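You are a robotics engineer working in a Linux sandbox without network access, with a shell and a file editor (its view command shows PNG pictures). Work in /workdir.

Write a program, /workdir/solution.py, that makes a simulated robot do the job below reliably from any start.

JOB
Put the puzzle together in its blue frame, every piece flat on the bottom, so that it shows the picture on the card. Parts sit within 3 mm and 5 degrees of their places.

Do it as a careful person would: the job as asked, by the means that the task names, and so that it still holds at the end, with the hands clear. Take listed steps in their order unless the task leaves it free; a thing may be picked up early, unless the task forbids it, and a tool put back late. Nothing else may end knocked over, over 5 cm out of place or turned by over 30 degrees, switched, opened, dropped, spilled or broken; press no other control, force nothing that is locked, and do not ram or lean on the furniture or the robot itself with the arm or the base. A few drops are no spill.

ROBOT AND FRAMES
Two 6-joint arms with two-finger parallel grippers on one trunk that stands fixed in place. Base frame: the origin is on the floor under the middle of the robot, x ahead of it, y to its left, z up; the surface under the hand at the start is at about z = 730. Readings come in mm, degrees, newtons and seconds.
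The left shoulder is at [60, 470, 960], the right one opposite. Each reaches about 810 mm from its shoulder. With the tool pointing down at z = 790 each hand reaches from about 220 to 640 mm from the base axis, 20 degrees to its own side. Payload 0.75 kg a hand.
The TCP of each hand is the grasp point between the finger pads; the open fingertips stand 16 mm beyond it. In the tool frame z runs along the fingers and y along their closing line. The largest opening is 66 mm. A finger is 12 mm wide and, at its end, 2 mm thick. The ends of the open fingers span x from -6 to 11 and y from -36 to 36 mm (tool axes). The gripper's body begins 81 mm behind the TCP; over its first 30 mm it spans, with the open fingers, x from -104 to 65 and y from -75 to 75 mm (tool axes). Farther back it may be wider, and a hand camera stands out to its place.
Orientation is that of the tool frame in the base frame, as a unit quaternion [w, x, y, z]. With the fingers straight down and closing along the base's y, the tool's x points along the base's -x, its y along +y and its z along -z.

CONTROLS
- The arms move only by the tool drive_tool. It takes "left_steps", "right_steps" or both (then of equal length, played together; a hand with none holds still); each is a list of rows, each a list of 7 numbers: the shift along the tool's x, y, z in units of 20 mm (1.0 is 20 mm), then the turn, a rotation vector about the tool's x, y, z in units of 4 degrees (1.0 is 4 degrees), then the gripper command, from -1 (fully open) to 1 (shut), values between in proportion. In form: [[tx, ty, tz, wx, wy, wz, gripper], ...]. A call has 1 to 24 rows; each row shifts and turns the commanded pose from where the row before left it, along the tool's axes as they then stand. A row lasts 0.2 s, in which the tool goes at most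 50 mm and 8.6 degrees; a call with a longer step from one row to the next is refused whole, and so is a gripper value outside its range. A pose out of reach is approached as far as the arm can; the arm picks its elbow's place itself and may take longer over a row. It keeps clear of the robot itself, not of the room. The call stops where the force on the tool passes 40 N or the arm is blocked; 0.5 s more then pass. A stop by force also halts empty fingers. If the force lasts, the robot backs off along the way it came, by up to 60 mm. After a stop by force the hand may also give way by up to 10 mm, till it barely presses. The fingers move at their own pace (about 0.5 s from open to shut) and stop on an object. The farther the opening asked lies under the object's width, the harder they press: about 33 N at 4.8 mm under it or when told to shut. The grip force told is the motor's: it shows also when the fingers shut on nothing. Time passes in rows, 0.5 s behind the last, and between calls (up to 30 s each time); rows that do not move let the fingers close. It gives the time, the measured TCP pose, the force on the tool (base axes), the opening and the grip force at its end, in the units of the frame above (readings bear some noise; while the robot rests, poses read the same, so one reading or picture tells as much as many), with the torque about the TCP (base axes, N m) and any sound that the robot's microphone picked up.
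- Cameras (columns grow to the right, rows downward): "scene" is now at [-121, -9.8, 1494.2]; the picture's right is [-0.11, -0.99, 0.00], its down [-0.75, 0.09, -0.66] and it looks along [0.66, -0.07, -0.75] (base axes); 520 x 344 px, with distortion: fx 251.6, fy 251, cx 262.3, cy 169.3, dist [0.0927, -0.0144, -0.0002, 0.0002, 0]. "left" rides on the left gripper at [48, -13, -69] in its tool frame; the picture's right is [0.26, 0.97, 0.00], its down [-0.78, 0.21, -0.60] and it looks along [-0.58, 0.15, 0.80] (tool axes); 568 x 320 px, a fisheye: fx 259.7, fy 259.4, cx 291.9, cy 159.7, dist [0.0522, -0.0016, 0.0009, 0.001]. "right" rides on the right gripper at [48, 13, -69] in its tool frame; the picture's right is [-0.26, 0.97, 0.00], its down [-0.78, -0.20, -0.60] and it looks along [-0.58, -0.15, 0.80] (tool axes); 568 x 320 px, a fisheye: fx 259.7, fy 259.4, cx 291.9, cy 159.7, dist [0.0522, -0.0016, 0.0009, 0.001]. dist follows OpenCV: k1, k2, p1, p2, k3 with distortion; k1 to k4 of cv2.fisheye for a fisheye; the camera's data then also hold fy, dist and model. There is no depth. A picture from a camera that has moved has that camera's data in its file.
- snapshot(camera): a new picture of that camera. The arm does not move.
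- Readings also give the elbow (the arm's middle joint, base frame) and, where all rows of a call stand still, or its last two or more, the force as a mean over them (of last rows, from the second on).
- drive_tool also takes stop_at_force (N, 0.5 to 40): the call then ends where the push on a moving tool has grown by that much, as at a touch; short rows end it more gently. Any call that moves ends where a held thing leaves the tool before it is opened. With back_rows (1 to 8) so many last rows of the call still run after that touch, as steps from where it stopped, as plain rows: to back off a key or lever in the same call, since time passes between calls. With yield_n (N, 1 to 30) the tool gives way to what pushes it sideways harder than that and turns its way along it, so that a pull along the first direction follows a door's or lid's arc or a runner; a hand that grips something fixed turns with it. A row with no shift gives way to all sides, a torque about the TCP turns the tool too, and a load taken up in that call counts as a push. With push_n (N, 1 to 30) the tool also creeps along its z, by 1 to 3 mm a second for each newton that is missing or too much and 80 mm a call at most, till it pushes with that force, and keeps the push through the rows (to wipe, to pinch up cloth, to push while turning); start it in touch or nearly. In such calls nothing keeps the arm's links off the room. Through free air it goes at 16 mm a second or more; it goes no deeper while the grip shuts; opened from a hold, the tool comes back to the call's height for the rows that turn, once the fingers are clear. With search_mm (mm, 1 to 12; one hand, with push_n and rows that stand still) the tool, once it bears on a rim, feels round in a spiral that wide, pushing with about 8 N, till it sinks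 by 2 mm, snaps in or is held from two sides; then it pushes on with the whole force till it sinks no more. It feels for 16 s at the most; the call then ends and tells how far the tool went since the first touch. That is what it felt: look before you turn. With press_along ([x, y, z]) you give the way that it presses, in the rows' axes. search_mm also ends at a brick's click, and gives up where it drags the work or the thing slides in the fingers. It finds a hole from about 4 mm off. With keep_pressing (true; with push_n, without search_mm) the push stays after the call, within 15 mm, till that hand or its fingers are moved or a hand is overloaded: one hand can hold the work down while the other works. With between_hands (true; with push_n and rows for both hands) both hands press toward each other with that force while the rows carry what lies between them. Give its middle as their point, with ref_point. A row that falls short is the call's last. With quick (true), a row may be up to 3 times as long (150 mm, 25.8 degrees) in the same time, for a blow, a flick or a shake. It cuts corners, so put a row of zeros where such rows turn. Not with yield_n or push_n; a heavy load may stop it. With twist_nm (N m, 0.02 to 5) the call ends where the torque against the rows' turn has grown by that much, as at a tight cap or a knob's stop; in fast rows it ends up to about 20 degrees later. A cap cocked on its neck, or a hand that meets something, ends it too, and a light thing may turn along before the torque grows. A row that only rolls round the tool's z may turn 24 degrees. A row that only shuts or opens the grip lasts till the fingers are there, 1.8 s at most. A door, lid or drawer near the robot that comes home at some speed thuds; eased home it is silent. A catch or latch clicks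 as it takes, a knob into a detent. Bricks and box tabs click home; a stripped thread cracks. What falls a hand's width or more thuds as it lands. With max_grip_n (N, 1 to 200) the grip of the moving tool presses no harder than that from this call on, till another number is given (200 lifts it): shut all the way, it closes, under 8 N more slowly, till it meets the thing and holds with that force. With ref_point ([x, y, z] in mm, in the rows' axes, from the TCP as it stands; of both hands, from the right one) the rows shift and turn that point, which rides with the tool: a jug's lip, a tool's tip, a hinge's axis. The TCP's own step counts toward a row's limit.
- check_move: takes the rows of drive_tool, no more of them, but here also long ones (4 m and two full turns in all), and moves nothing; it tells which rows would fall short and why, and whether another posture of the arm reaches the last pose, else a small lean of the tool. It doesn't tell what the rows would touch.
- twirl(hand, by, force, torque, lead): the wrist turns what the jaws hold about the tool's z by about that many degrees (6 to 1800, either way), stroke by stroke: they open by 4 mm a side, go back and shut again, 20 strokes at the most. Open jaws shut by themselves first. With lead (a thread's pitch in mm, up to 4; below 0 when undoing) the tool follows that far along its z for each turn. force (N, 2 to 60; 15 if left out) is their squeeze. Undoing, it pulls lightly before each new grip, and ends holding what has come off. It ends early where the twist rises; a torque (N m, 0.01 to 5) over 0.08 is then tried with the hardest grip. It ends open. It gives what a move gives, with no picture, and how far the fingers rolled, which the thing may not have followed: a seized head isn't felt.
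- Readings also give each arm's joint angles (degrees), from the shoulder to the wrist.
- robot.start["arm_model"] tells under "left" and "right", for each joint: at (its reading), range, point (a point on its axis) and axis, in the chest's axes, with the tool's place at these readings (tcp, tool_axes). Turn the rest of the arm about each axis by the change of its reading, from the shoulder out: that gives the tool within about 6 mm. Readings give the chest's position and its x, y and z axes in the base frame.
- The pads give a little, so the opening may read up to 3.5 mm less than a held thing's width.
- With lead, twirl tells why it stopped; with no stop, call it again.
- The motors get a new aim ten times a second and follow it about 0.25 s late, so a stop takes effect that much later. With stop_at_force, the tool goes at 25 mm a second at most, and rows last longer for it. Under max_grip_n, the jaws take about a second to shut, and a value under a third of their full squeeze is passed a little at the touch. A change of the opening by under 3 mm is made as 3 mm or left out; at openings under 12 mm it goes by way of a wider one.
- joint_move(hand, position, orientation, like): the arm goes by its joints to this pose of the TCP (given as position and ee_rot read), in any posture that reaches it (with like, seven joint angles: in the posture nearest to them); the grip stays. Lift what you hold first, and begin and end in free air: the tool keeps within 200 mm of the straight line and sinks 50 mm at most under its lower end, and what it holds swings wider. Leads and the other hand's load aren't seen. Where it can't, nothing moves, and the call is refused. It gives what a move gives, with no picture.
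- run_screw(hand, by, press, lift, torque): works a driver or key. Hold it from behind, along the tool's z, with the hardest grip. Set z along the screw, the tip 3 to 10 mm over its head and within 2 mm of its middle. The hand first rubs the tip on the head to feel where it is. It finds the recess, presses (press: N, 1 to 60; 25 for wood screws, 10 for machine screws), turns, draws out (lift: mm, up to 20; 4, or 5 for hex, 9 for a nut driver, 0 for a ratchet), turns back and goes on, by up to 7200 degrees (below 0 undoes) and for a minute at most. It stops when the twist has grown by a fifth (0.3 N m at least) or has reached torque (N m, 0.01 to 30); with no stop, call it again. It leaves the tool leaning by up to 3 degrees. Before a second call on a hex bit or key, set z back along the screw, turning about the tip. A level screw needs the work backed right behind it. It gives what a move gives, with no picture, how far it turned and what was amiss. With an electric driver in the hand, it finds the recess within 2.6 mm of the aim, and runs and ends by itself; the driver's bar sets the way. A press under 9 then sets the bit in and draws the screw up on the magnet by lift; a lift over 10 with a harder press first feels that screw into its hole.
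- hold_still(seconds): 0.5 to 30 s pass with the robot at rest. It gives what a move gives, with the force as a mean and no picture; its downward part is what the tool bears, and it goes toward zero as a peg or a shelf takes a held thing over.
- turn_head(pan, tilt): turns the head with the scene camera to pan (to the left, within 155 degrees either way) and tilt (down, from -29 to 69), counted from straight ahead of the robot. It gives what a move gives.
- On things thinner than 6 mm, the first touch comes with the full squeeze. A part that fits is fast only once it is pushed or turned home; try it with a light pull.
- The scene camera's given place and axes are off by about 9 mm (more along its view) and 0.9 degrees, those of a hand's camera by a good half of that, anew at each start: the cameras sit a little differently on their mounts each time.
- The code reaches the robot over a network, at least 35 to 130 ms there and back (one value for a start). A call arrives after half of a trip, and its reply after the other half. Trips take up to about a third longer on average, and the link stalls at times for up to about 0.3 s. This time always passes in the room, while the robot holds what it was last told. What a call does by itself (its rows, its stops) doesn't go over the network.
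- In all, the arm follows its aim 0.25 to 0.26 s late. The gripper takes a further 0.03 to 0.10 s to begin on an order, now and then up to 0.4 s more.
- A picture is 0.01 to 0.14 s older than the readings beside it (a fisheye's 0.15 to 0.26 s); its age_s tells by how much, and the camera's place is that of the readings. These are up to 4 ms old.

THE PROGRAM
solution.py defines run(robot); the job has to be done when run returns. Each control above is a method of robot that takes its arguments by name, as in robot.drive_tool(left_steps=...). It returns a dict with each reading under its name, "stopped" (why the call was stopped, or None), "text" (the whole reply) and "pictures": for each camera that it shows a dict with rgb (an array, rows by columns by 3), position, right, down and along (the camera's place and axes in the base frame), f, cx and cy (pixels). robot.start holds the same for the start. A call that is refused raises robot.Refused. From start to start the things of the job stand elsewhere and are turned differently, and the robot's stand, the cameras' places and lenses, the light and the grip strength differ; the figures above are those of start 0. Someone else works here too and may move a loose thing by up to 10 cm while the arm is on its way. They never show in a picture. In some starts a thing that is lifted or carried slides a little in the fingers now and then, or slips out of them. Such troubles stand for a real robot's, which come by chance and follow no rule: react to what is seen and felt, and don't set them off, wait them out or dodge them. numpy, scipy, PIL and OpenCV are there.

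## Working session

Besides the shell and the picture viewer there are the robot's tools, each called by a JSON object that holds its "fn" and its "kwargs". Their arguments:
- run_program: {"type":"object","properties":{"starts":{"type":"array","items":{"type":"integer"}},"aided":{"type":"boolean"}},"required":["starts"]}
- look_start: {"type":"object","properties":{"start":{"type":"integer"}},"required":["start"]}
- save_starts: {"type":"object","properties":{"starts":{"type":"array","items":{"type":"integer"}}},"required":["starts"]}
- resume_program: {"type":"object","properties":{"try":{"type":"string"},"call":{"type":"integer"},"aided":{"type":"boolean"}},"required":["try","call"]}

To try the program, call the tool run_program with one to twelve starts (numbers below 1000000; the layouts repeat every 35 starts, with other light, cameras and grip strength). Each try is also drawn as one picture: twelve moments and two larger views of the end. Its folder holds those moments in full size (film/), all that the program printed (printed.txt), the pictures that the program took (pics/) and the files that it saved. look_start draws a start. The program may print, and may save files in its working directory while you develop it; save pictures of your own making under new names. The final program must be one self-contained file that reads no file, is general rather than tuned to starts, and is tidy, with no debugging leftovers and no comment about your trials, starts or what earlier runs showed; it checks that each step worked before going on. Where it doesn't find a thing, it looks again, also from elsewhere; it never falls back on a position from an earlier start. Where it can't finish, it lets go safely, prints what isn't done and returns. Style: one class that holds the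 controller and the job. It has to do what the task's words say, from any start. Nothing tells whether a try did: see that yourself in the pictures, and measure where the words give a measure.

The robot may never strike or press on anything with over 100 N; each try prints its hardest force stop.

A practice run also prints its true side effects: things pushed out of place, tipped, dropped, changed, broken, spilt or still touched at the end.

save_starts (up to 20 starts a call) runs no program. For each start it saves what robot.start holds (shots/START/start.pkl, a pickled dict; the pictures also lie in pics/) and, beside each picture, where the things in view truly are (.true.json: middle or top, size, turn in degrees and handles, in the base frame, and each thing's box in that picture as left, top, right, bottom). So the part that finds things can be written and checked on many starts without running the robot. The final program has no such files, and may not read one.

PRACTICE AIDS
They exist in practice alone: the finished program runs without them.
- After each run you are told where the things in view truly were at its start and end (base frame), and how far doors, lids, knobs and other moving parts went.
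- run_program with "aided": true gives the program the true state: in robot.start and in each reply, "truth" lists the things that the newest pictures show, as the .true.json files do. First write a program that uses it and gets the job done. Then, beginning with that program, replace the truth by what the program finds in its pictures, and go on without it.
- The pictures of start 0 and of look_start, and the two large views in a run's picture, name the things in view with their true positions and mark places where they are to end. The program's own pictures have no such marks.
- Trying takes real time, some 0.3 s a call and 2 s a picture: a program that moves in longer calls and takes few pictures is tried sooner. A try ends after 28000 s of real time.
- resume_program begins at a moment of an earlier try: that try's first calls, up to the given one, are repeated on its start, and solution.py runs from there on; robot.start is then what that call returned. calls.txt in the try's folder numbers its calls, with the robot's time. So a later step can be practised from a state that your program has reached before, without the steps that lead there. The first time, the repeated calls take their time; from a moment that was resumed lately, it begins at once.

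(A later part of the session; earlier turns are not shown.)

View /workdir/dev/out/sheet0.png

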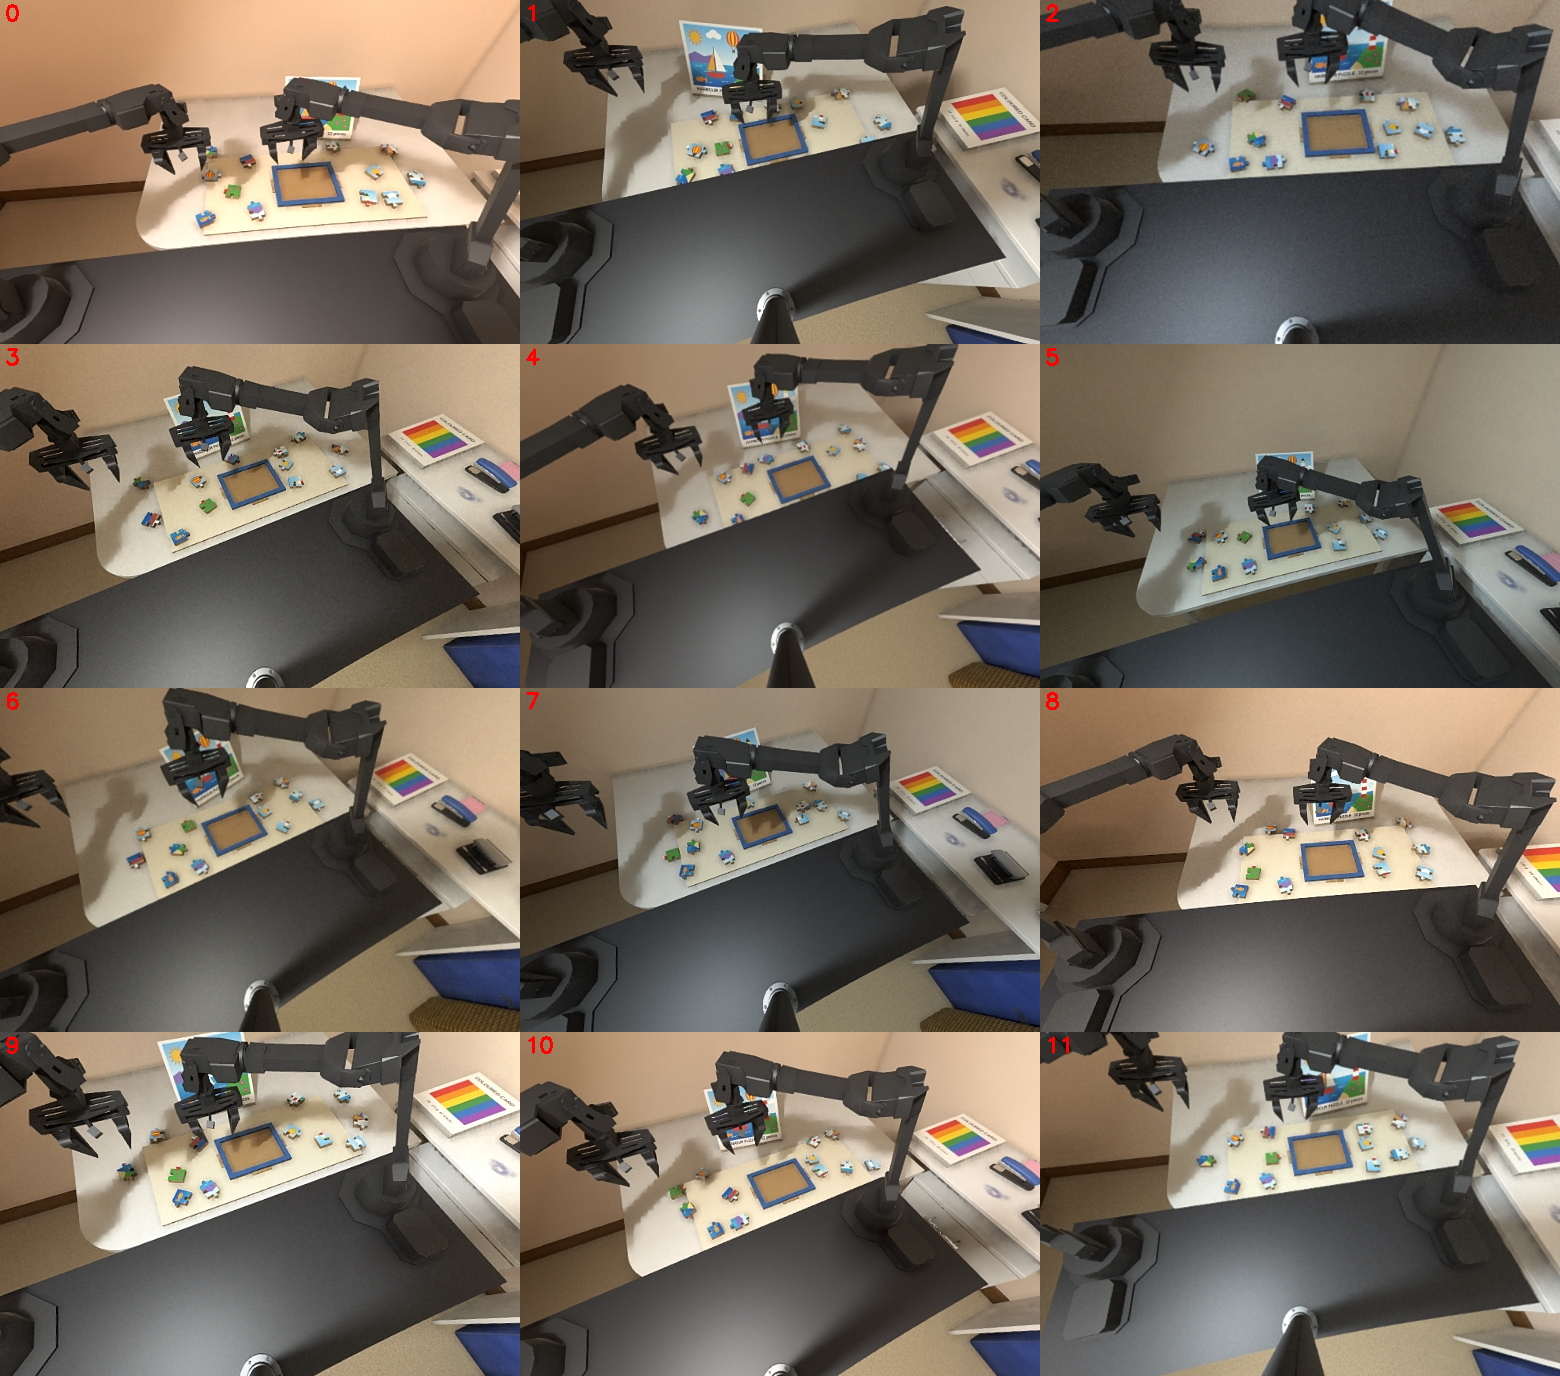

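View /workdir/dev/out/sheet12.png

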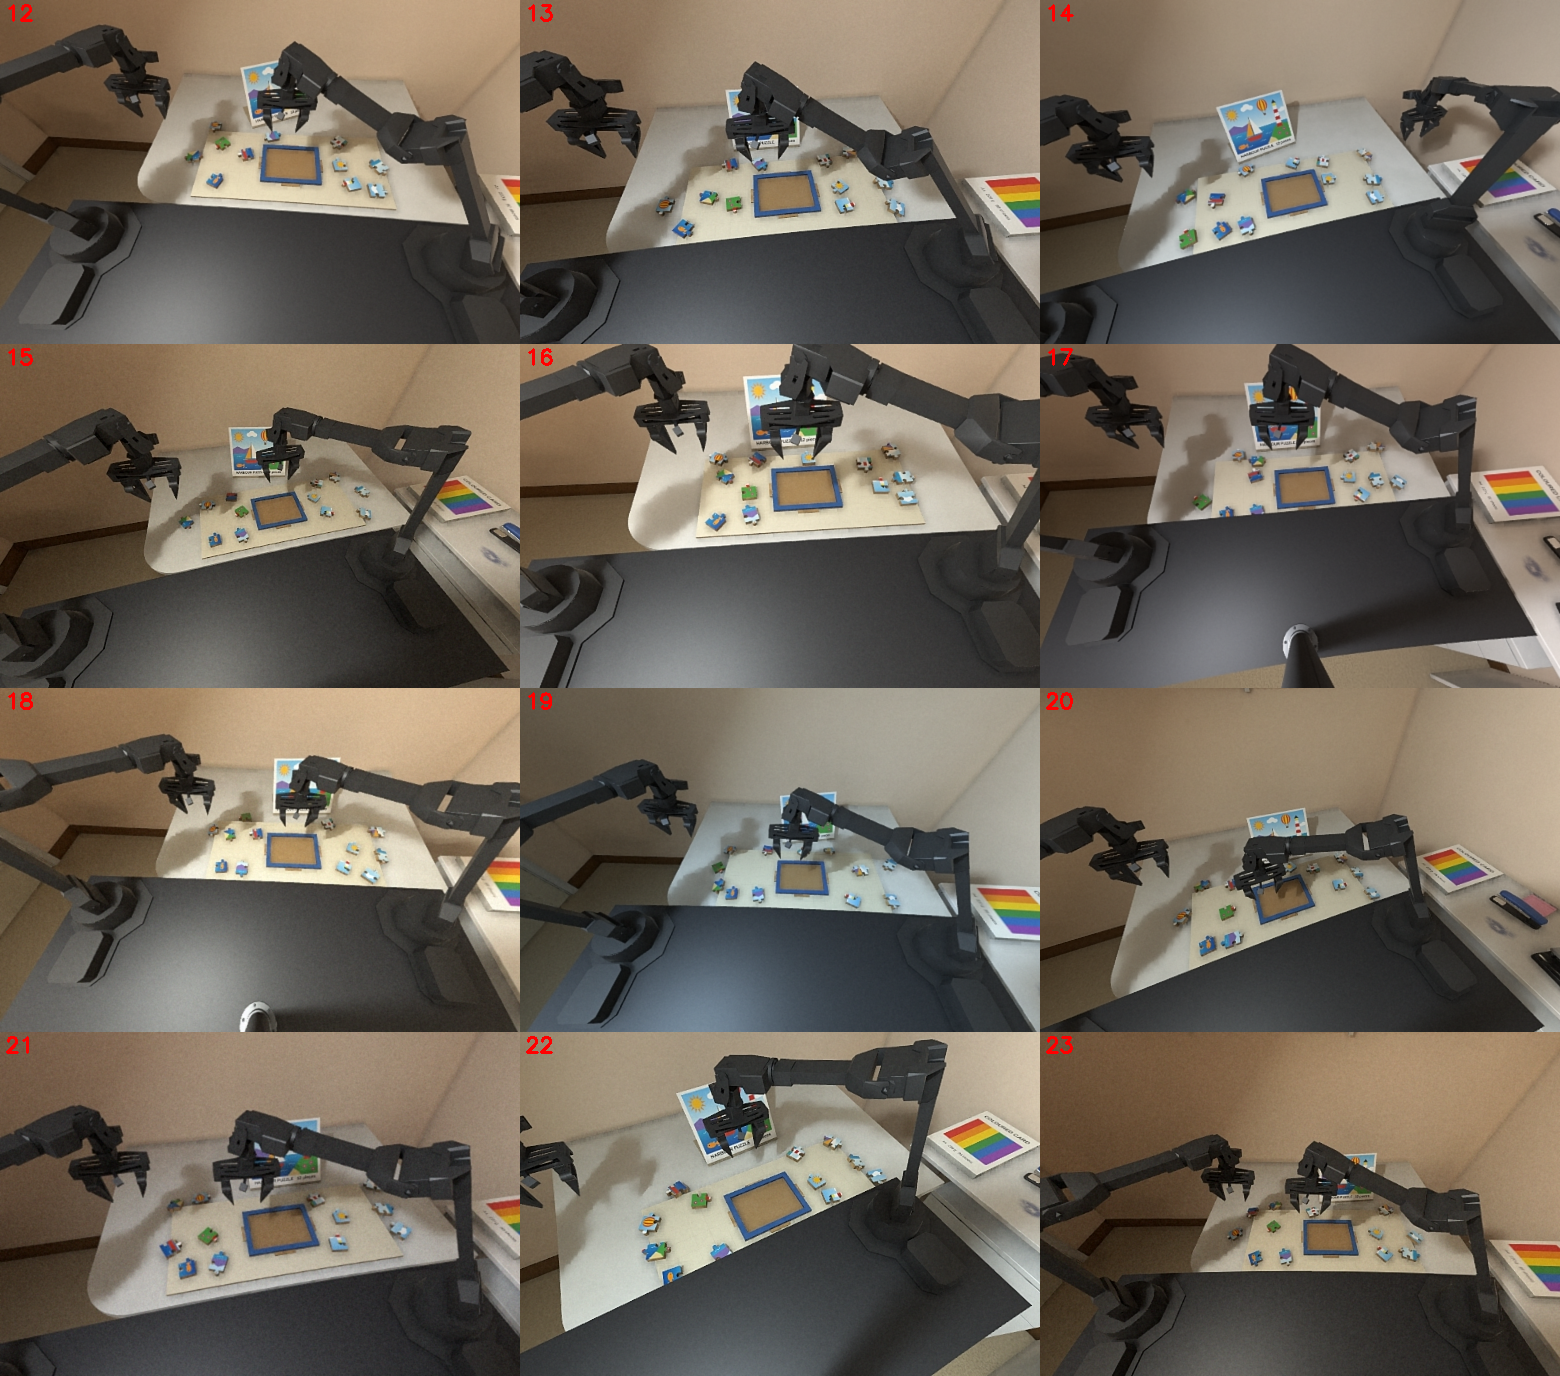

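```bash
cd /workdir/dev; cat > lay.py <<'E'
import pickle, cv2, numpy as np, json
allp=[]
def things(s):
    th={}
    for c in ['scene','left','right']:
        for t in json.load(open(f'../shots/{s}/pics/000_{c}.true.json'))['things']:
            th[(t['name'],tuple(t['centre']))]=t
    return list(th.values())
ims=[]
for s in range(35):
    T=things(s)
    im=np.full((260,440,3),255,np.uint8)
    def px(p): return (int((450-p[1])*0.35),int((820-p[0])*0.35))
    for t in T:
        c=np.array(t['centre'][:2]);a=np.radians(t['yaw']);R=np.array([[np.cos(a),-np.sin(a)],[np.sin(a),np.cos(a)]])
        q=[px(c+R@(np.array(t['size'][:2])/2*np.array(k))) for k in [(1,1),(1,-1),(-1,-1),(-1,1)]]
        col=(0,0,0) if t['name']!='puzzle piece' else ((0,0,255) if t['tilt']>0 else ((0,160,0) if t['foot_top_z'][0]<735 else (255,0,0)))
        cv2.polylines(im,[np.array(q)],True,col,1)
        if t['name']=='puzzle piece': allp.append((s,*t['centre'],*t['size'],t['yaw'],t['tilt']))
    cv2.circle(im,px((60,470)),4,(0,0,0),-1);cv2.circle(im,px((60,-470)),4,(0,0,0),-1)
    cv2.putText(im,str(s),(5,20),0,0.7,(0,0,255),2)
    ims.append(im)
ims.append(ims[0]*0)
cv2.imwrite('out/lay.png',np.vstack([np.hstack(ims[i:i+4]) for i in range(0,36,4)]))
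A=np.array(allp)
print(A.min(0),A.max(0))
from collections import Counter
print(Counter(map(tuple,A[:,4:7].astype(int).tolist())))
dR=np.hypot(A[:,1]-60,A[:,2]+470); dL=np.hypot(A[:,1]-60,A[:,2]-470)
print('dR',np.percentile(dR,[0,1,10,50,75,90,99,100]))
print('min(dL,dR)',np.percentile(np.minimum(dL,dR),[0,1,10,50,75,90,99,100]))
md=[]
for s in range(35):
    P=A[A[:,0]==s][:,1:3]
    D=np.linalg.norm(P[:,None]-P[None],axis=2)+np.eye(12)*1e3
    md.append(D.min())
print(np.round(md))
for s in range(4): print(A[A[:,0]==s].astype(int))
E
python3 lay.py
```

```text
[   0.  211. -692.  738.   46.   47.   16. -180.    0.] [ 34. 671. 367. 748.  80.  79.  16. 180.  20.]
Counter({(60, 47, 16): 35, (46, 79, 16): 35, (60, 48, 16): 35, (53, 61, 16): 35, (80, 52, 16): 35, (53, 62, 16): 35, (74, 47, 16): 35, (47, 79, 16): 35, (74, 48, 16): 35, (50, 61, 16): 35, (64, 52, 16): 35, (50, 62, 16): 35})
dR [157.15597348 205.78837874 281.59664146 544.61819113 692.54602735
 796.47681289 903.24511095 942.41604401]
min(dL,dR) [157.15597348 205.78837874 280.81819026 452.90945416 531.75633507
 608.1278371  679.61970087 693.12408701]
[ 80. 100. 103.  81. 104.  96.  92.  82.  91.  95.  79.  76.  94.  78.
  86. 109.  85.  75.  84.  74.  87.  92.  85. 104.  93.  77.  85.  81.
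  72.  96. 105.  84. 102.  88.  97.]
[[   0  315  137  747   60   47   16  -67    0]
 [   0  325  -30  747   46   79   16  104    0]
 [   0  458 -497  747   60   48   16  -57    0]
 [   0  556  -19  747   53   61   16  111    0]
 [   0  569 -600  746   80   52   16  -85   13]
 [   0  327 -506  747   53   62   16  -90    0]
 [   0  629  133  743   74   47   16 -177    9]
 [   0  414 -635  738   47   79   16 -105    0]
 [   0  499  127  747   74   48   16   86    0]
 [   0  416   51  747   50   61   16  -14    0]
 [   0  605 -378  746   64   52   16  -10   14]
 [   0  340 -427  747   50   62   16 -103    0]]
[[   1  476  -12  747   60   47   16  -20    0]
 [   1  225   70  747   46   79   16  104    0]
 [   1  481 -268  747   60   48   16   -6    0]
 [   1  482   94  747   53   61   16  102    0]
 [   1  476 -466  747   80   52   16  -97    0]
 [   1  217 -477  747   53   62   16   84    0]
 [   1  245  208  747   74   47   16  -35    0]
 [   1  293 -577  738   47   79   16  -74    0]
 [   1  343  162  747   74   48   16 -123    0]
 [   1  330   63  747   50   61   16  179    0]
 [   1  476 -168  747   64   52   16   24    0]
 [   1  363 -329  747   50   62   16   63    0]]
[[   2  273  158  747   60   47   16  -80    0]
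 [   2  270   46  747   46   79   16 -176    0]
 [   2  387 -369  747   60   48   16    7    0]
 [   2  518   -4  747   53   61   16   56    0]
 [   2  485 -453  747   80   52   16  -96    0]
 [   2  367 -481  747   53   62   16   56    0]
 [   2  364  103  747   74   47   16   61    0]
 [   2  337 -580  738   47   79   16   89    0]
 [   2  346  282  738   74   48   16 -119    0]
 [   2  567  147  744   50   61   16   46   10]
 [   2  541 -312  747   64   52   16  173    0]
 [   2  289 -338  747   50   62   16    0    0]]
[[   3  304  100  747   60   47   16  -83    0]
 [   3  592 -198  747   46   79   16  -51    0]
 [   3  455 -400  747   60   48   16  122    0]
 [   3  419  180  738   53   61   16  142    0]
 [   3  448 -677  738   80   52   16 -147    0]
 [   3  338 -585  747   53   62   16   95    0]
 [   3  618  187  738   74   47   16   36    0]
 [   3  587 -538  747   47   79   16   11    0]
 [   3  527  -26  747   74   48   16   18    0]
 [   3  396  -25  747   50   61   16  -70    0]
 [   3  535 -413  747   64   52   16  -94    0]
 [   3  352 -399  747   50   62   16  -20    0]]
```

View /workdir/dev/out/lay.png

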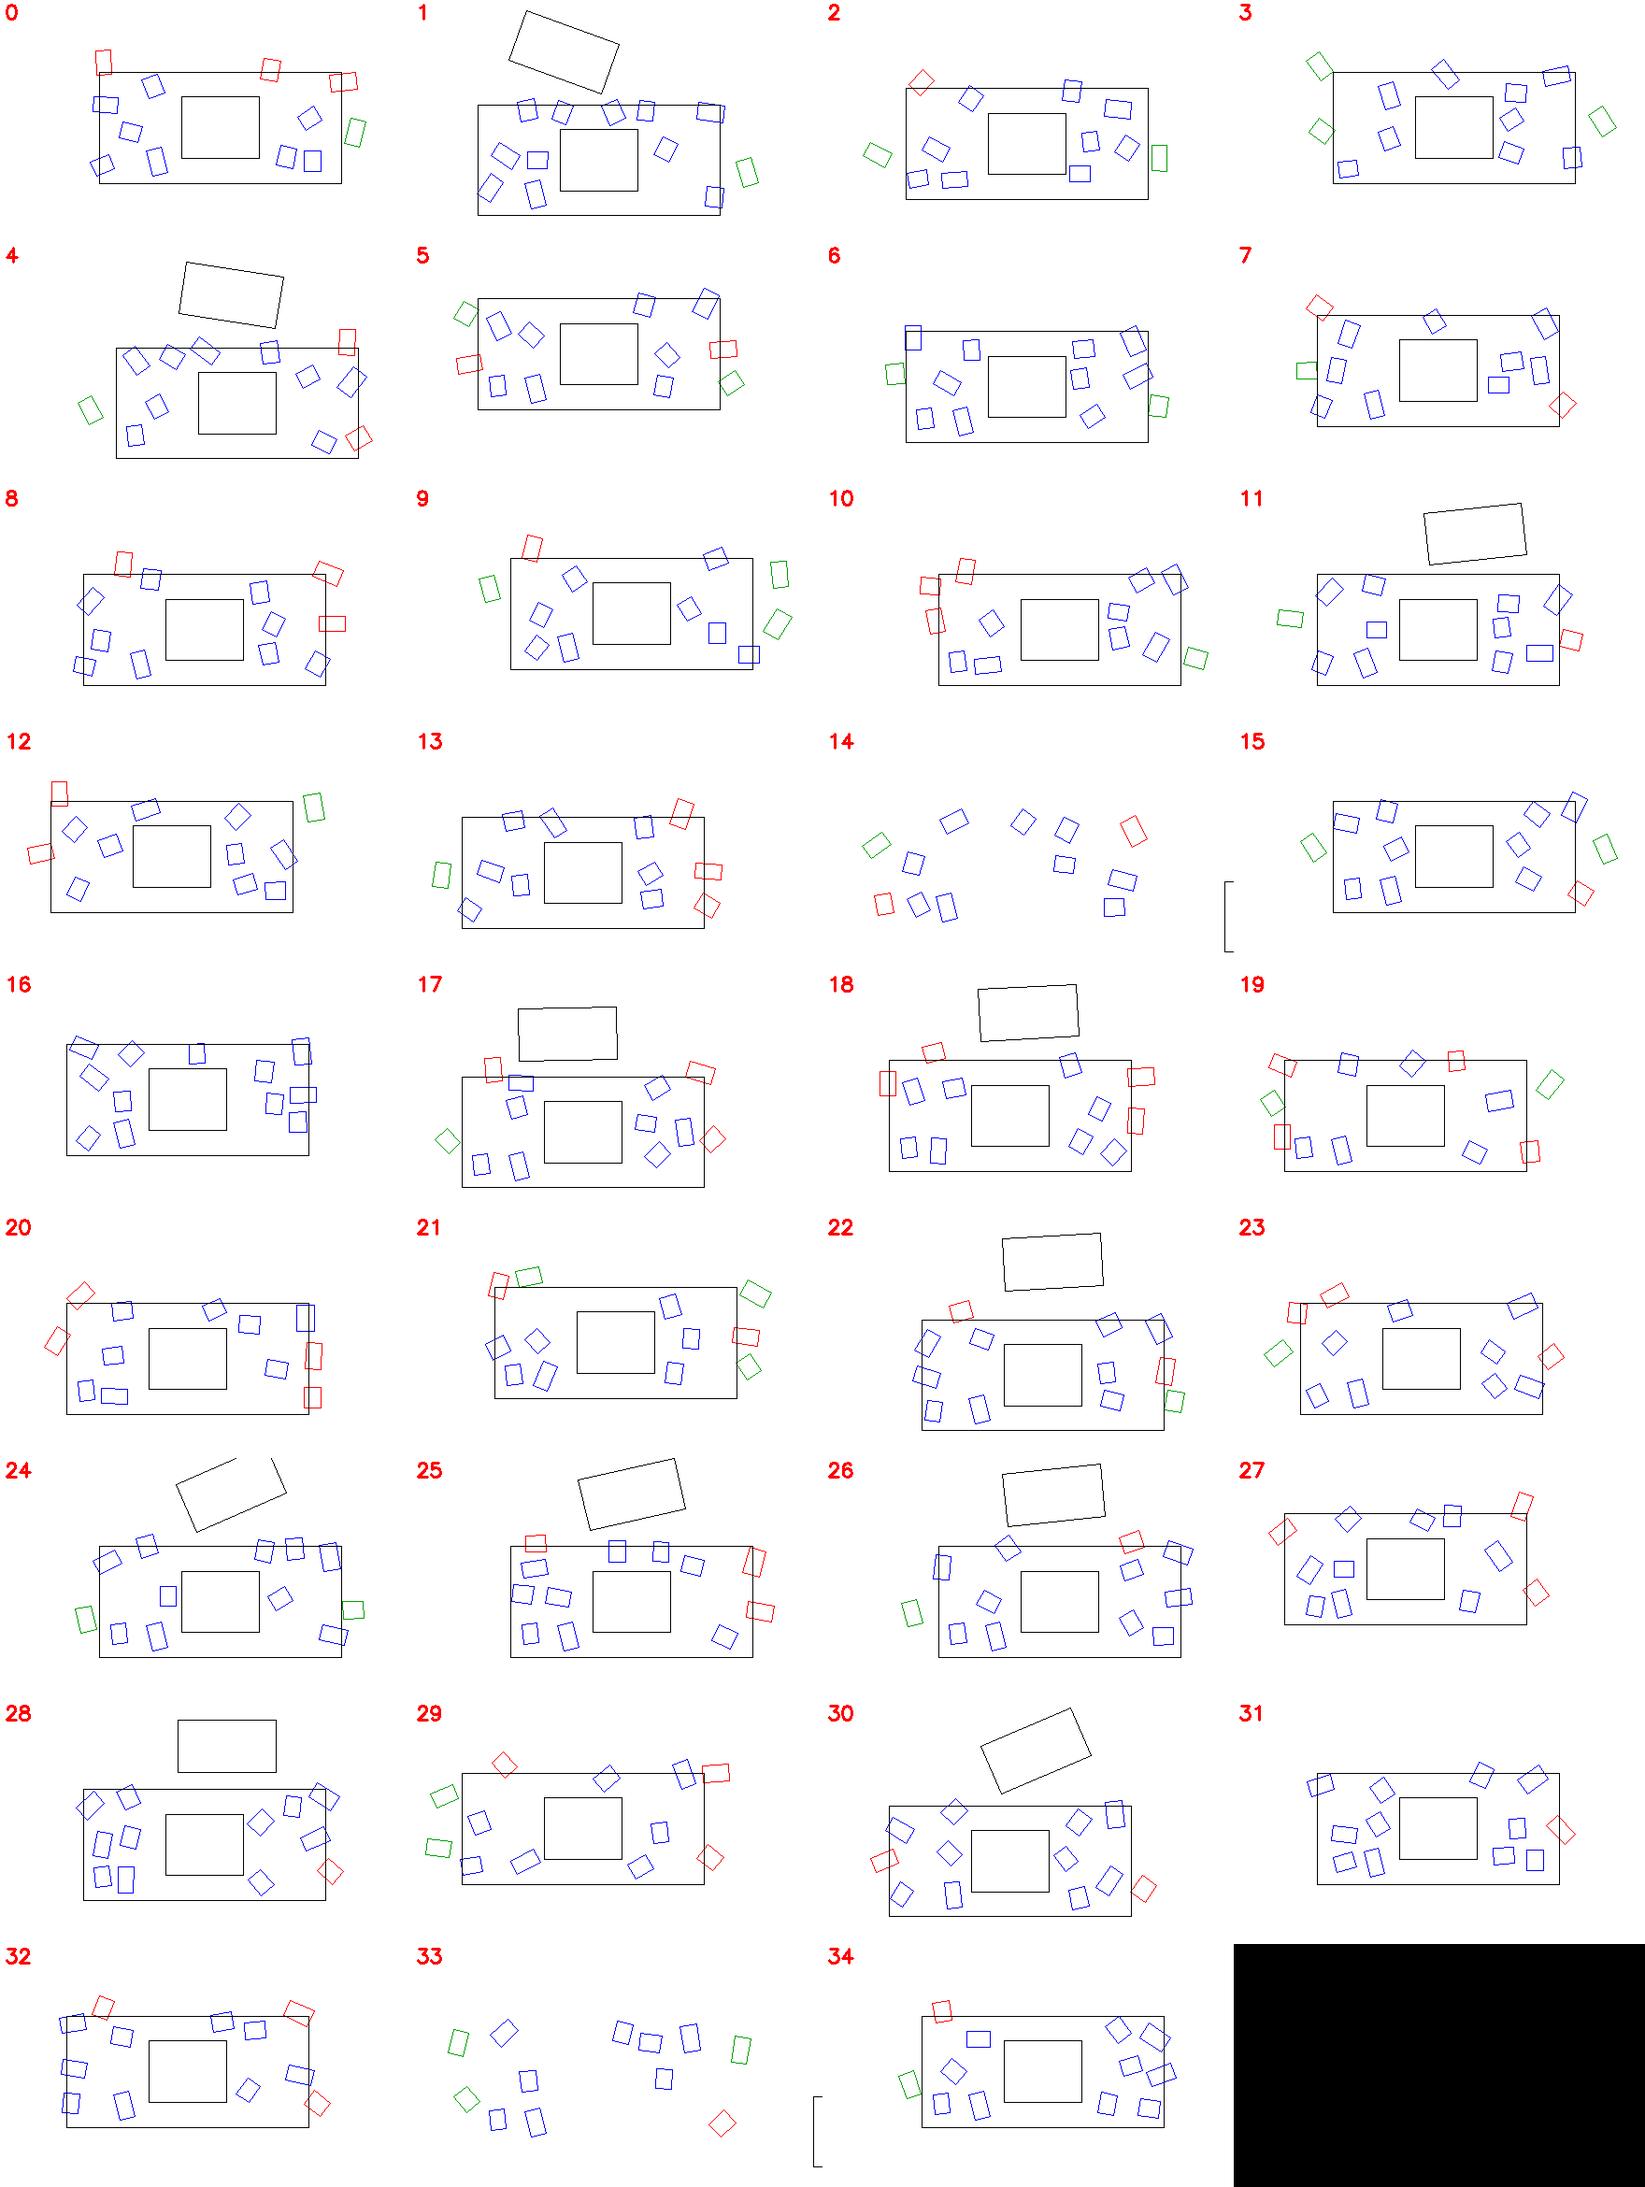

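```bash
cd /workdir; cat > solution.py <<'E'
import numpy as np, pickle, time
from scipy.spatial.transform import Rotation as Rot
DOWN=np.diag([-1.,1,-1])
def q2R(q): return Rot.from_quat([q[1],q[2],q[3],q[0]]).as_matrix()
def run(robot):
    r=robot.start
    log=[]
    print(r['truth'] if 'truth' in r else None)
    print([m for m in dir(robot) if not m.startswith('_')])
    cmd={h:(np.array(r[h+'_position']),q2R(r[h+'_ee_rot'])) for h in ('left','right')}
    def rows(h,p,R,g):
        p0,R0=cmd[h]
        rv=Rot.from_matrix(R0.T@R).as_rotvec()
        n=int(max(1,np.ceil(np.linalg.norm(p-p0)/35),np.ceil(np.degrees(np.linalg.norm(rv))/8)))
        out=[];Rc=R0
        for i in range(n):
            out.append([*(Rc.T@(p-p0)/n/20),*(np.degrees(rv)/n/4),g]); Rc=Rc@Rot.from_rotvec(rv/n).as_matrix()
        return [[float(x) for x in o] for o in out]
    def move(h,p,R,g=-1):
        p=np.array(p,float)
        t=time.time()
        rw=rows(h,p,R,g)
        r=robot.drive_tool(**{h+'_steps':rw})
        cmd[h]=(p,R)
        print(h,'cmd',p,'got',r[h+'_position'],'ang err',np.degrees(Rot.from_matrix(q2R(r[h+'_ee_rot'])@R.T).as_rotvec()).round(1),r[h+'_ft_force'],r['stopped'],list(r['pictures']),r['time_s'],time.time()-t)
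        log.append(r)
        return r
    def snap(c):
        t=time.time()
        r=robot.snapshot(camera=c); log.append(r); print('snap',time.time()-t,r.get('time_s')); return r
    tilt=lambda a: Rot.from_euler('y',a,degrees=True).as_matrix()@DOWN
    r=move('right',[380,-225,880],DOWN); print(r['text']); print(r.keys())
    r=snap('right'); print(r['text'])
    r=move('right',[380,-225,800],DOWN); snap('right')
    r=move('right',[400,-225,790],tilt(30)); snap('right')
    r=move('right',[400,-225,900],DOWN)
    r=move('right',[520,-260,900],tilt(-40)); snap('right')
    r=move('right',[340,-470,850],DOWN); snap('right')
    r=move('right',[340,-470,790],DOWN); snap('right')
    r=move('right',[340,-470,790],tilt(30)); snap('right')
    r=move('right',[340,-470,900],DOWN)
    r=move('left',[315,137,850],DOWN); snap('left')
    r=move('left',[315,137,785],DOWN); snap('left')
    r=move('left',[315,137,785],tilt(30)); snap('left')
    r=move('left',[315,137,900],DOWN)
    snap('scene')
    r=robot.check_move(right_steps=rows('right',np.array([600,0,760.]),DOWN,-1)); print(r)
    pickle.dump(log,open('log.pkl','wb'))
E
```

```text
(no output)
```

{"fn": "run_program", "kwargs": {"starts": [0], "aided": true}}

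```text
start 0: the program ran to its end; ended at 20 s after 25 calls; force stops 0; side effects: none; picture: runs/004_start0/film.png
truly, at the start (base frame, mm): puzzle piece middle [315.0, 137.0, 747.0], turned -67.0 degrees; puzzle piece middle [325.0, -30.0, 747.0], turned 104.0 degrees; puzzle piece middle [458.0, -497.0, 747.0], turned -57.0 degrees; puzzle piece middle [556.0, -19.0, 747.0], turned 111.0 degrees; puzzle piece middle [569.0, -600.0, 746.0], turned -85.0 degrees; puzzle piece middle [327.0, -506.0, 747.0], turned -90.0 degrees; puzzle piece middle [629.0, 133.0, 743.0], turned -177.0 degrees; puzzle piece middle [414.0, -635.0, 738.0], turned -105.0 degrees; puzzle piece middle [499.0, 127.0, 747.0], turned 86.0 degrees; puzzle piece middle [416.0, 51.0, 747.0], turned -14.0 degrees; puzzle piece middle [605.0, -378.0, 746.0], turned -10.0 degrees; puzzle piece middle [340.0, -427.0, 747.0], turned -103.0 degrees; puzzle frame middle [430.0, -225.0, 745.0], turned -90.0 degrees; cream project board middle [430.0, -225.0, 737.0], turned -90.0 degrees
truly, at the end (base frame, mm): puzzle piece middle [315.0, 137.0, 747.0], turned -67.0 degrees; puzzle piece middle [325.0, -30.0, 747.0], turned 104.0 degrees; puzzle piece middle [458.0, -497.0, 747.0], turned -57.0 degrees; puzzle piece middle [556.0, -19.0, 747.0], turned 111.0 degrees; puzzle piece middle [569.0, -600.0, 746.0], turned -85.0 degrees; puzzle piece middle [327.0, -506.0, 747.0], turned -90.0 degrees; puzzle piece middle [629.0, 133.0, 743.0], turned -177.0 degrees; puzzle piece middle [414.0, -635.0, 738.0], turned -105.0 degrees; puzzle piece middle [499.0, 127.0, 747.0], turned 86.0 degrees; puzzle piece middle [416.0, 51.0, 747.0], turned -14.0 degrees; puzzle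 piece middle [605.0, -378.0, 746.0], turned -10.0 degrees; puzzle piece middle [340.0, -427.0, 747.0], turned -103.0 degrees; puzzle frame middle [430.0, -225.0, 745.0], turned -90.0 degrees; cream project board middle [430.0, -225.0, 737.0], turned -90.0 degrees; harbour picture card middle [755.0, -338.0, 841.0], turned -99.0 degrees
t its end (1 is at the shoulder); short by 24.0 mm and 0.0 degrees; no clear posture reaches the last pose from here)', 'right hand would fall short': 'row 13, 14, 15, 16 (row 13: joint 2 at its end (1 is at the shoulder); short by 24.0 mm and 0.0 degrees; no clear posture reaches the last pose from here)', 'truth': [{'name': 'puzzle piece', 'centre': [315.0, 137.0, 747.0], 'size': [60.0, 47.0, 16.0], 'yaw': -67.0, 'tilt': 0, 'foot_top_z': [739.0, 755.0]}, {'name': 'puzzle piece', 'centre': [325.0, -30.0, 747.0], 'size': [46.0, 79.0, 16.0], 'yaw': 104.0, 'tilt': 0, 'foot_top_z': [739.0, 755.0]}, {'name': 'puzzle piece', 'centre': [458.0, -497.0, 747.0], 'size': [60.0, 48.0, 16.0], 'yaw': -57.0, 'tilt': 0, 'foot_top_z': [739.0, 755.0]}, {'name': 'puzzle piece', 'centre': [556.0, -19.0, 747.0], 'size': [53.0, 61.0, 16.0], 'yaw': 111.0, 'tilt': 0, 'foot_top_z': [739.0, 755.0]}, {'name': 'puzzle piece', 'centre': [569.0, -600.0, 746.0], 'size': [80.0, 52.0, 16.0], 'yaw': -85.0, 'tilt': 13, 'foot_top_z': [729.0, 763.0]}, {'name': 'puzzle piece', 'centre': [327.0, -506.0, 747.0], 'size': [53.0, 62.0, 16.0], 'yaw': -90.0, 'tilt': 0, 'foot_top_z': [739.0, 755.0]}, {'name': 'puzzle piece', 'centre': [629.0, 133.0, 743.0], 'size': [74.0, 47.0, 16.0], 'yaw': -177.0, 'tilt': 9, 'foot_top_z': [728.0, 758.0]}, {'name': 'puzzle piece', 'centre': [414.0, -635.0, 738.0], 'size': [47.0, 79.0, 16.0], 'yaw': -105.0, 'tilt': 0, 'foot_top_z': [730.0, 746.0]},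 {'name': 'puzzle piece', 'centre': [499.0, 127.0, 747.0], 'size': [74.0, 48.0, 16.0], 'yaw': 86.0, 'tilt': 0, 'foot_top_z': [739.0, 755.0]}, {'name': 'puzzle piece', 'centre': [416.0, 51.0, 747.0], 'size': [50.0, 61.0, 16.0], 'yaw': -14.0, 'tilt': 0, 'foot_top_z': [739.0, 755.0]}, {'name': 'puzzle piece', 'centre': [605.0, -378.0, 746.0], 'size': [64.0, 52.0, 16.0], 'yaw': -10.0, 'tilt': 14, 'foot_top_z': [730.0, 762.0]}, {'name': 'puzzle piece', 'centre': [340.0, -427.0, 747.0], 'size': [50.0, 62.0, 16.0], 'yaw': -103.0, 'tilt': 0, 'foot_top_z': [739.0, 755.0]}, {'name': 'puzzle frame', 'centre': [430.0, -225.0, 745.0], 'size': [236.0, 186.0, 13.0], 'yaw': -90.0, 'tilt': 0, 'foot_top_z': [739.0, 752.0]}, {'name': 'cream project board', 'centre': [430.0, -225.0, 737.0], 'size': [740.0, 340.0, 15.0], 'yaw': -90.0, 'tilt': 0, 'foot_top_z': [730.0, 745.0]}, {'name': 'harbour picture card', 'centre': [755.0, -338.0, 841.0], 'size': [300.0, 160.0, 221.0], 'yaw': -99.0, 'tilt': 0, 'foot_top_z': [730.0, 951.0]}], 'pictures': {}}
```

```bash
cd /workdir/runs/004_start0; ls . pics film; cut -c1-400 printed.txt | grep -v "^\[{" | head -90; cat calls.txt | cut -c1-200
```

```text
.:
calls.txt
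film
film.png
log.pkl
pics
printed.txt
solution.py

film:
00_0s.png
01_0s.png
02_6s.png
03_6s.png
04_11s.png
05_11s.png
06_16s.png
07_16s.png
08_19s.png
09_19s.png
10_20s.png
11_20s.png

pics:
000_left.json
000_left.png
000_right.json
000_right.png
000_scene.json
000_scene.png
002_right.json
002_right.png
004_right.json
004_right.png
006_right.json
006_right.png
010_right.json
010_right.png
012_right.json
012_right.png
015_right.json
015_right.png
017_right.json
017_right.png
020_left.json
020_left.png
023_left.json
023_left.png
025_left.json
025_left.png
027_scene.json
027_scene.png
['Refused', 'start']
right cmd [ 380. -225.  880.] got [382.2, -223.1, 887.0] ang err [ 0.5 -0.3 -0.2] [-0.2, 1.7, 2.8] None [] 1.6 0.8258175849914551
time_s: 1.6
left_position: [322.0, 144.5, 1000.7]
left_ee_rot: [-0.006, 0.002, 1.0, 0.006]
left_ft_force: [-1.7, 2.7, -2.2]
left_torque: [-0.19, -0.09, 0.02]
left_gripper_width: 65.9
left_finger_force: 0.1
left_joint angles: [51.1, 12.7, 0.0, 84.8, 0.1, 83.5, 50.9]
left_elbow: [138.1, 374.2, 1240.0]
right_position: [382.2, -223.1, 887.0]
right_ee_rot: [0.003, 0.002, 1.0, 0.004]
right_ft_force: [-0.2, 1.7, 2.8]
right_torque: [-0.12, 0.07, 0.03]
right_gripper_width: 65.9
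right_finger_force: 0.1
right_joint angles: [37.4, 16.2, 0.0, 102.5, 0.3, 60.7, 37.4]
right_elbow: [172.1, -383.9, 1231.1]
right joints allow a turn about the tool's z of: [130.0, -210.0]
chest position: [0.1, -0.0, 960.1]
chest axes: [[1.0, 0.0, 0.0], [0.0, 1.0, 0.0], [0.0, 0.0, 1.0]]
head pan, tilt: [-6.5, 48.8]
dict_keys(['stopped', 'text', 'time_s', 'left_position', 'left_ee_rot', 'left_ft_force', 'left_torque', 'left_gripper_width', 'left_finger_force', 'left_joint angles', 'left_elbow', 'right_position', 'right_ee_rot', 'right_ft_force', 'right_torque', 'right_gripper_width', 'right_finger_force', 'right_joint angles', 'right_elbow', "right joints allow a turn about the tool's z of", 'chest position',
snap 0.6378147602081299 None
taken
right cmd [ 380. -225.  800.] got [383.0, -221.6, 806.3] ang err [ 0.6 -0.3 -0.1] [1.8, 1.1, 2.7] None [] 2.8 0.6581957340240479
snap 0.552436113357544 None
right cmd [ 400. -225.  790.] got [398.3, -223.5, 791.6] ang err [ 0.1 -0.1  0.2] [-7.8, -4.7, 1.7] None [] 4.4 0.8203232288360596
snap 0.6691367626190186 None
right cmd [ 400. -225.  900.] got [401.2, -223.0, 895.3] ang err [-0.1  1.   0.2] [8.6, 6.6, -1.0] None [] 5.8 0.7896966934204102
right cmd [ 520. -260.  900.] got [521.3, -257.3, 905.4] ang err [ 1.   0.1 -0.6] [1.0, 2.1, 4.3] None [] 7.4 1.0173847675323486
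snap 0.6050736904144287 None
right cmd [ 340. -470.  850.] got [342.2, -465.9, 847.2] ang err [0.9 0.  0.2] [7.2, 0.3, -3.8] None [] 9.9 1.404346227645874
snap 0.6795573234558105 None
right cmd [ 340. -470.  790.] got [342.9, -465.7, 793.3] ang err [ 0.9 -0.6  0. ] [1.4, 0.5, 2.8] None [] 10.9 0.524122953414917
snap 0.6490743160247803 None
right cmd [ 340. -470.  790.] got [339.2, -465.2, 789.9] ang err [ 0.8 -0.3  0. ] [-7.0, 0.7, 1.7] None [] 12.4 0.7730357646942139
snap 0.5609917640686035 None
right cmd [ 340. -470.  900.] got [342.0, -466.7, 897.1] ang err [0.9 0.8 0. ] [7.1, 0.3, -0.6] None [] 13.8 0.8192257881164551
left cmd [315. 137. 850.] got [319.0, 135.9, 856.6] ang err [-0.3 -0.2 -0.1] [1.0, 0.1, 2.4] None [] 15.4 0.9359917640686035
snap 0.556727409362793 None
left cmd [315. 137. 785.] got [319.6, 134.2, 790.5] ang err [-0.6 -0.3  0. ] [1.3, -0.5, 2.9] None [] 16.5 0.594376802444458
snap 0.6692731380462646 None
left cmd [315. 137. 785.] got [315.4, 137.4, 787.3] ang err [ 0.  -0.5  0.1] [-5.5, 6.2, 2.3] None [] 17.9 0.7544815540313721
snap 0.6167924404144287 None
left cmd [315. 137. 900.] got [315.5, 134.8, 895.1] ang err [0.5 0.6 0.1] [6.1, -7.4, -0.3] None [] 19.4 0.8483006954193115
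snap 0.41902995109558105 None
{'stopped': None, 'text': 'right hand would fall short: row 13, 14, 15, 16 (row 13: joint 2 at its end (1 is at the shoulder); short by 24.0 mm and 0.0 degrees; no clear posture reaches the last pose from here)', 'right hand would fall short': 'row 13, 14, 15, 16 (row 13: joint 2 at its end (1 is at the shoulder); short by 24.0 mm and 0.0 degrees; no clear posture reaches the last pose from here)'
1 1.6 s drive_tool
2 1.6 s snapshot
3 2.8 s drive_tool
4 2.9 s snapshot
5 4.4 s drive_tool
6 4.4 s snapshot
7 5.8 s drive_tool
8 7.4 s drive_tool
9 7.5 s snapshot
10 9.9 s drive_tool
11 9.9 s snapshot
12 10.9 s drive_tool
13 11.0 s snapshot
14 12.4 s drive_tool
15 12.4 s snapshot
16 13.8 s drive_tool
17 15.4 s drive_tool
18 15.5 s snapshot
19 16.5 s drive_tool
20 16.5 s snapshot
21 17.9 s drive_tool
22 18.0 s snapshot
23 19.4 s drive_tool
24 19.4 s snapshot
25 19.5 s check_move
```

View /workdir/runs/004_start0/film.png

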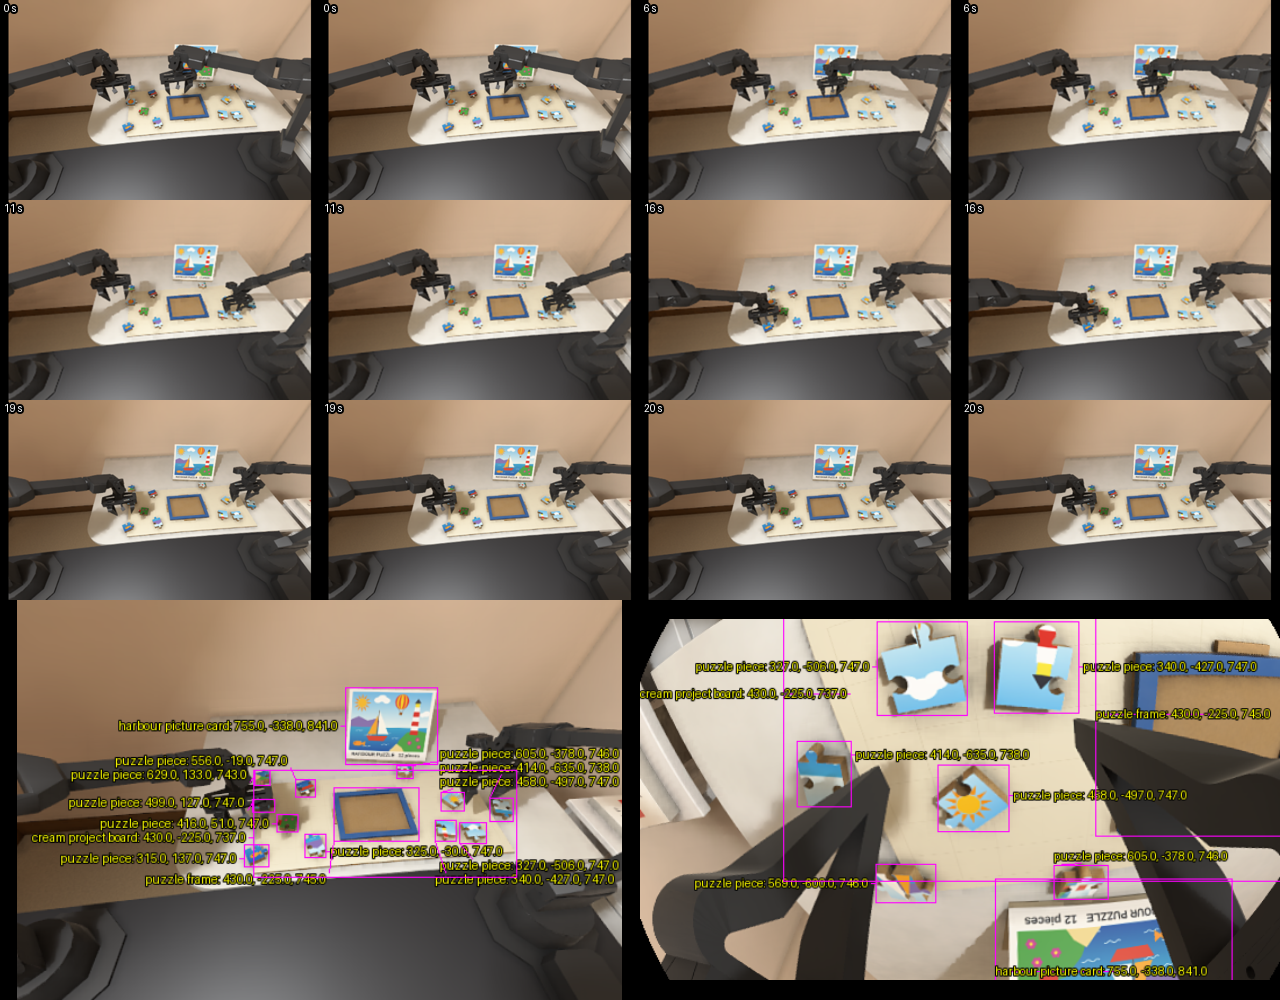

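```bash
cd /workdir/dev; cat > mont.py <<'E'
import sys,cv2,numpy as np,glob,os
def mont(files,out,cols=2,scale=1.5):
    ims=[]
    for f in files:
        im=cv2.imread(f); im=cv2.resize(im,(int(568*scale),int(320*scale)),interpolation=cv2.INTER_CUBIC)
        cv2.putText(im,os.path.basename(f)[:-4],(5,20),0,0.6,(0,0,255),2); ims.append(im)
    while len(ims)%cols: ims.append(ims[0]*0)
    cv2.imwrite(out,np.vstack([np.hstack(ims[i:i+cols]) for i in range(0,len(ims),cols)]))
if __name__=='__main__':
    d=sys.argv[1]; cols=int(sys.argv[2]); sc=float(sys.argv[3])
    fs=[glob.glob(f'{d}/pics/{int(n):03d}_*.png')[0] for n in sys.argv[4:]]
    mont(fs,'/workdir/dev/out/m.png',cols,sc)
E
python3 mont.py ../runs/004_start0 2 1.5 2 4 6 10 15 17 23 25
```

```text
(no output)
```

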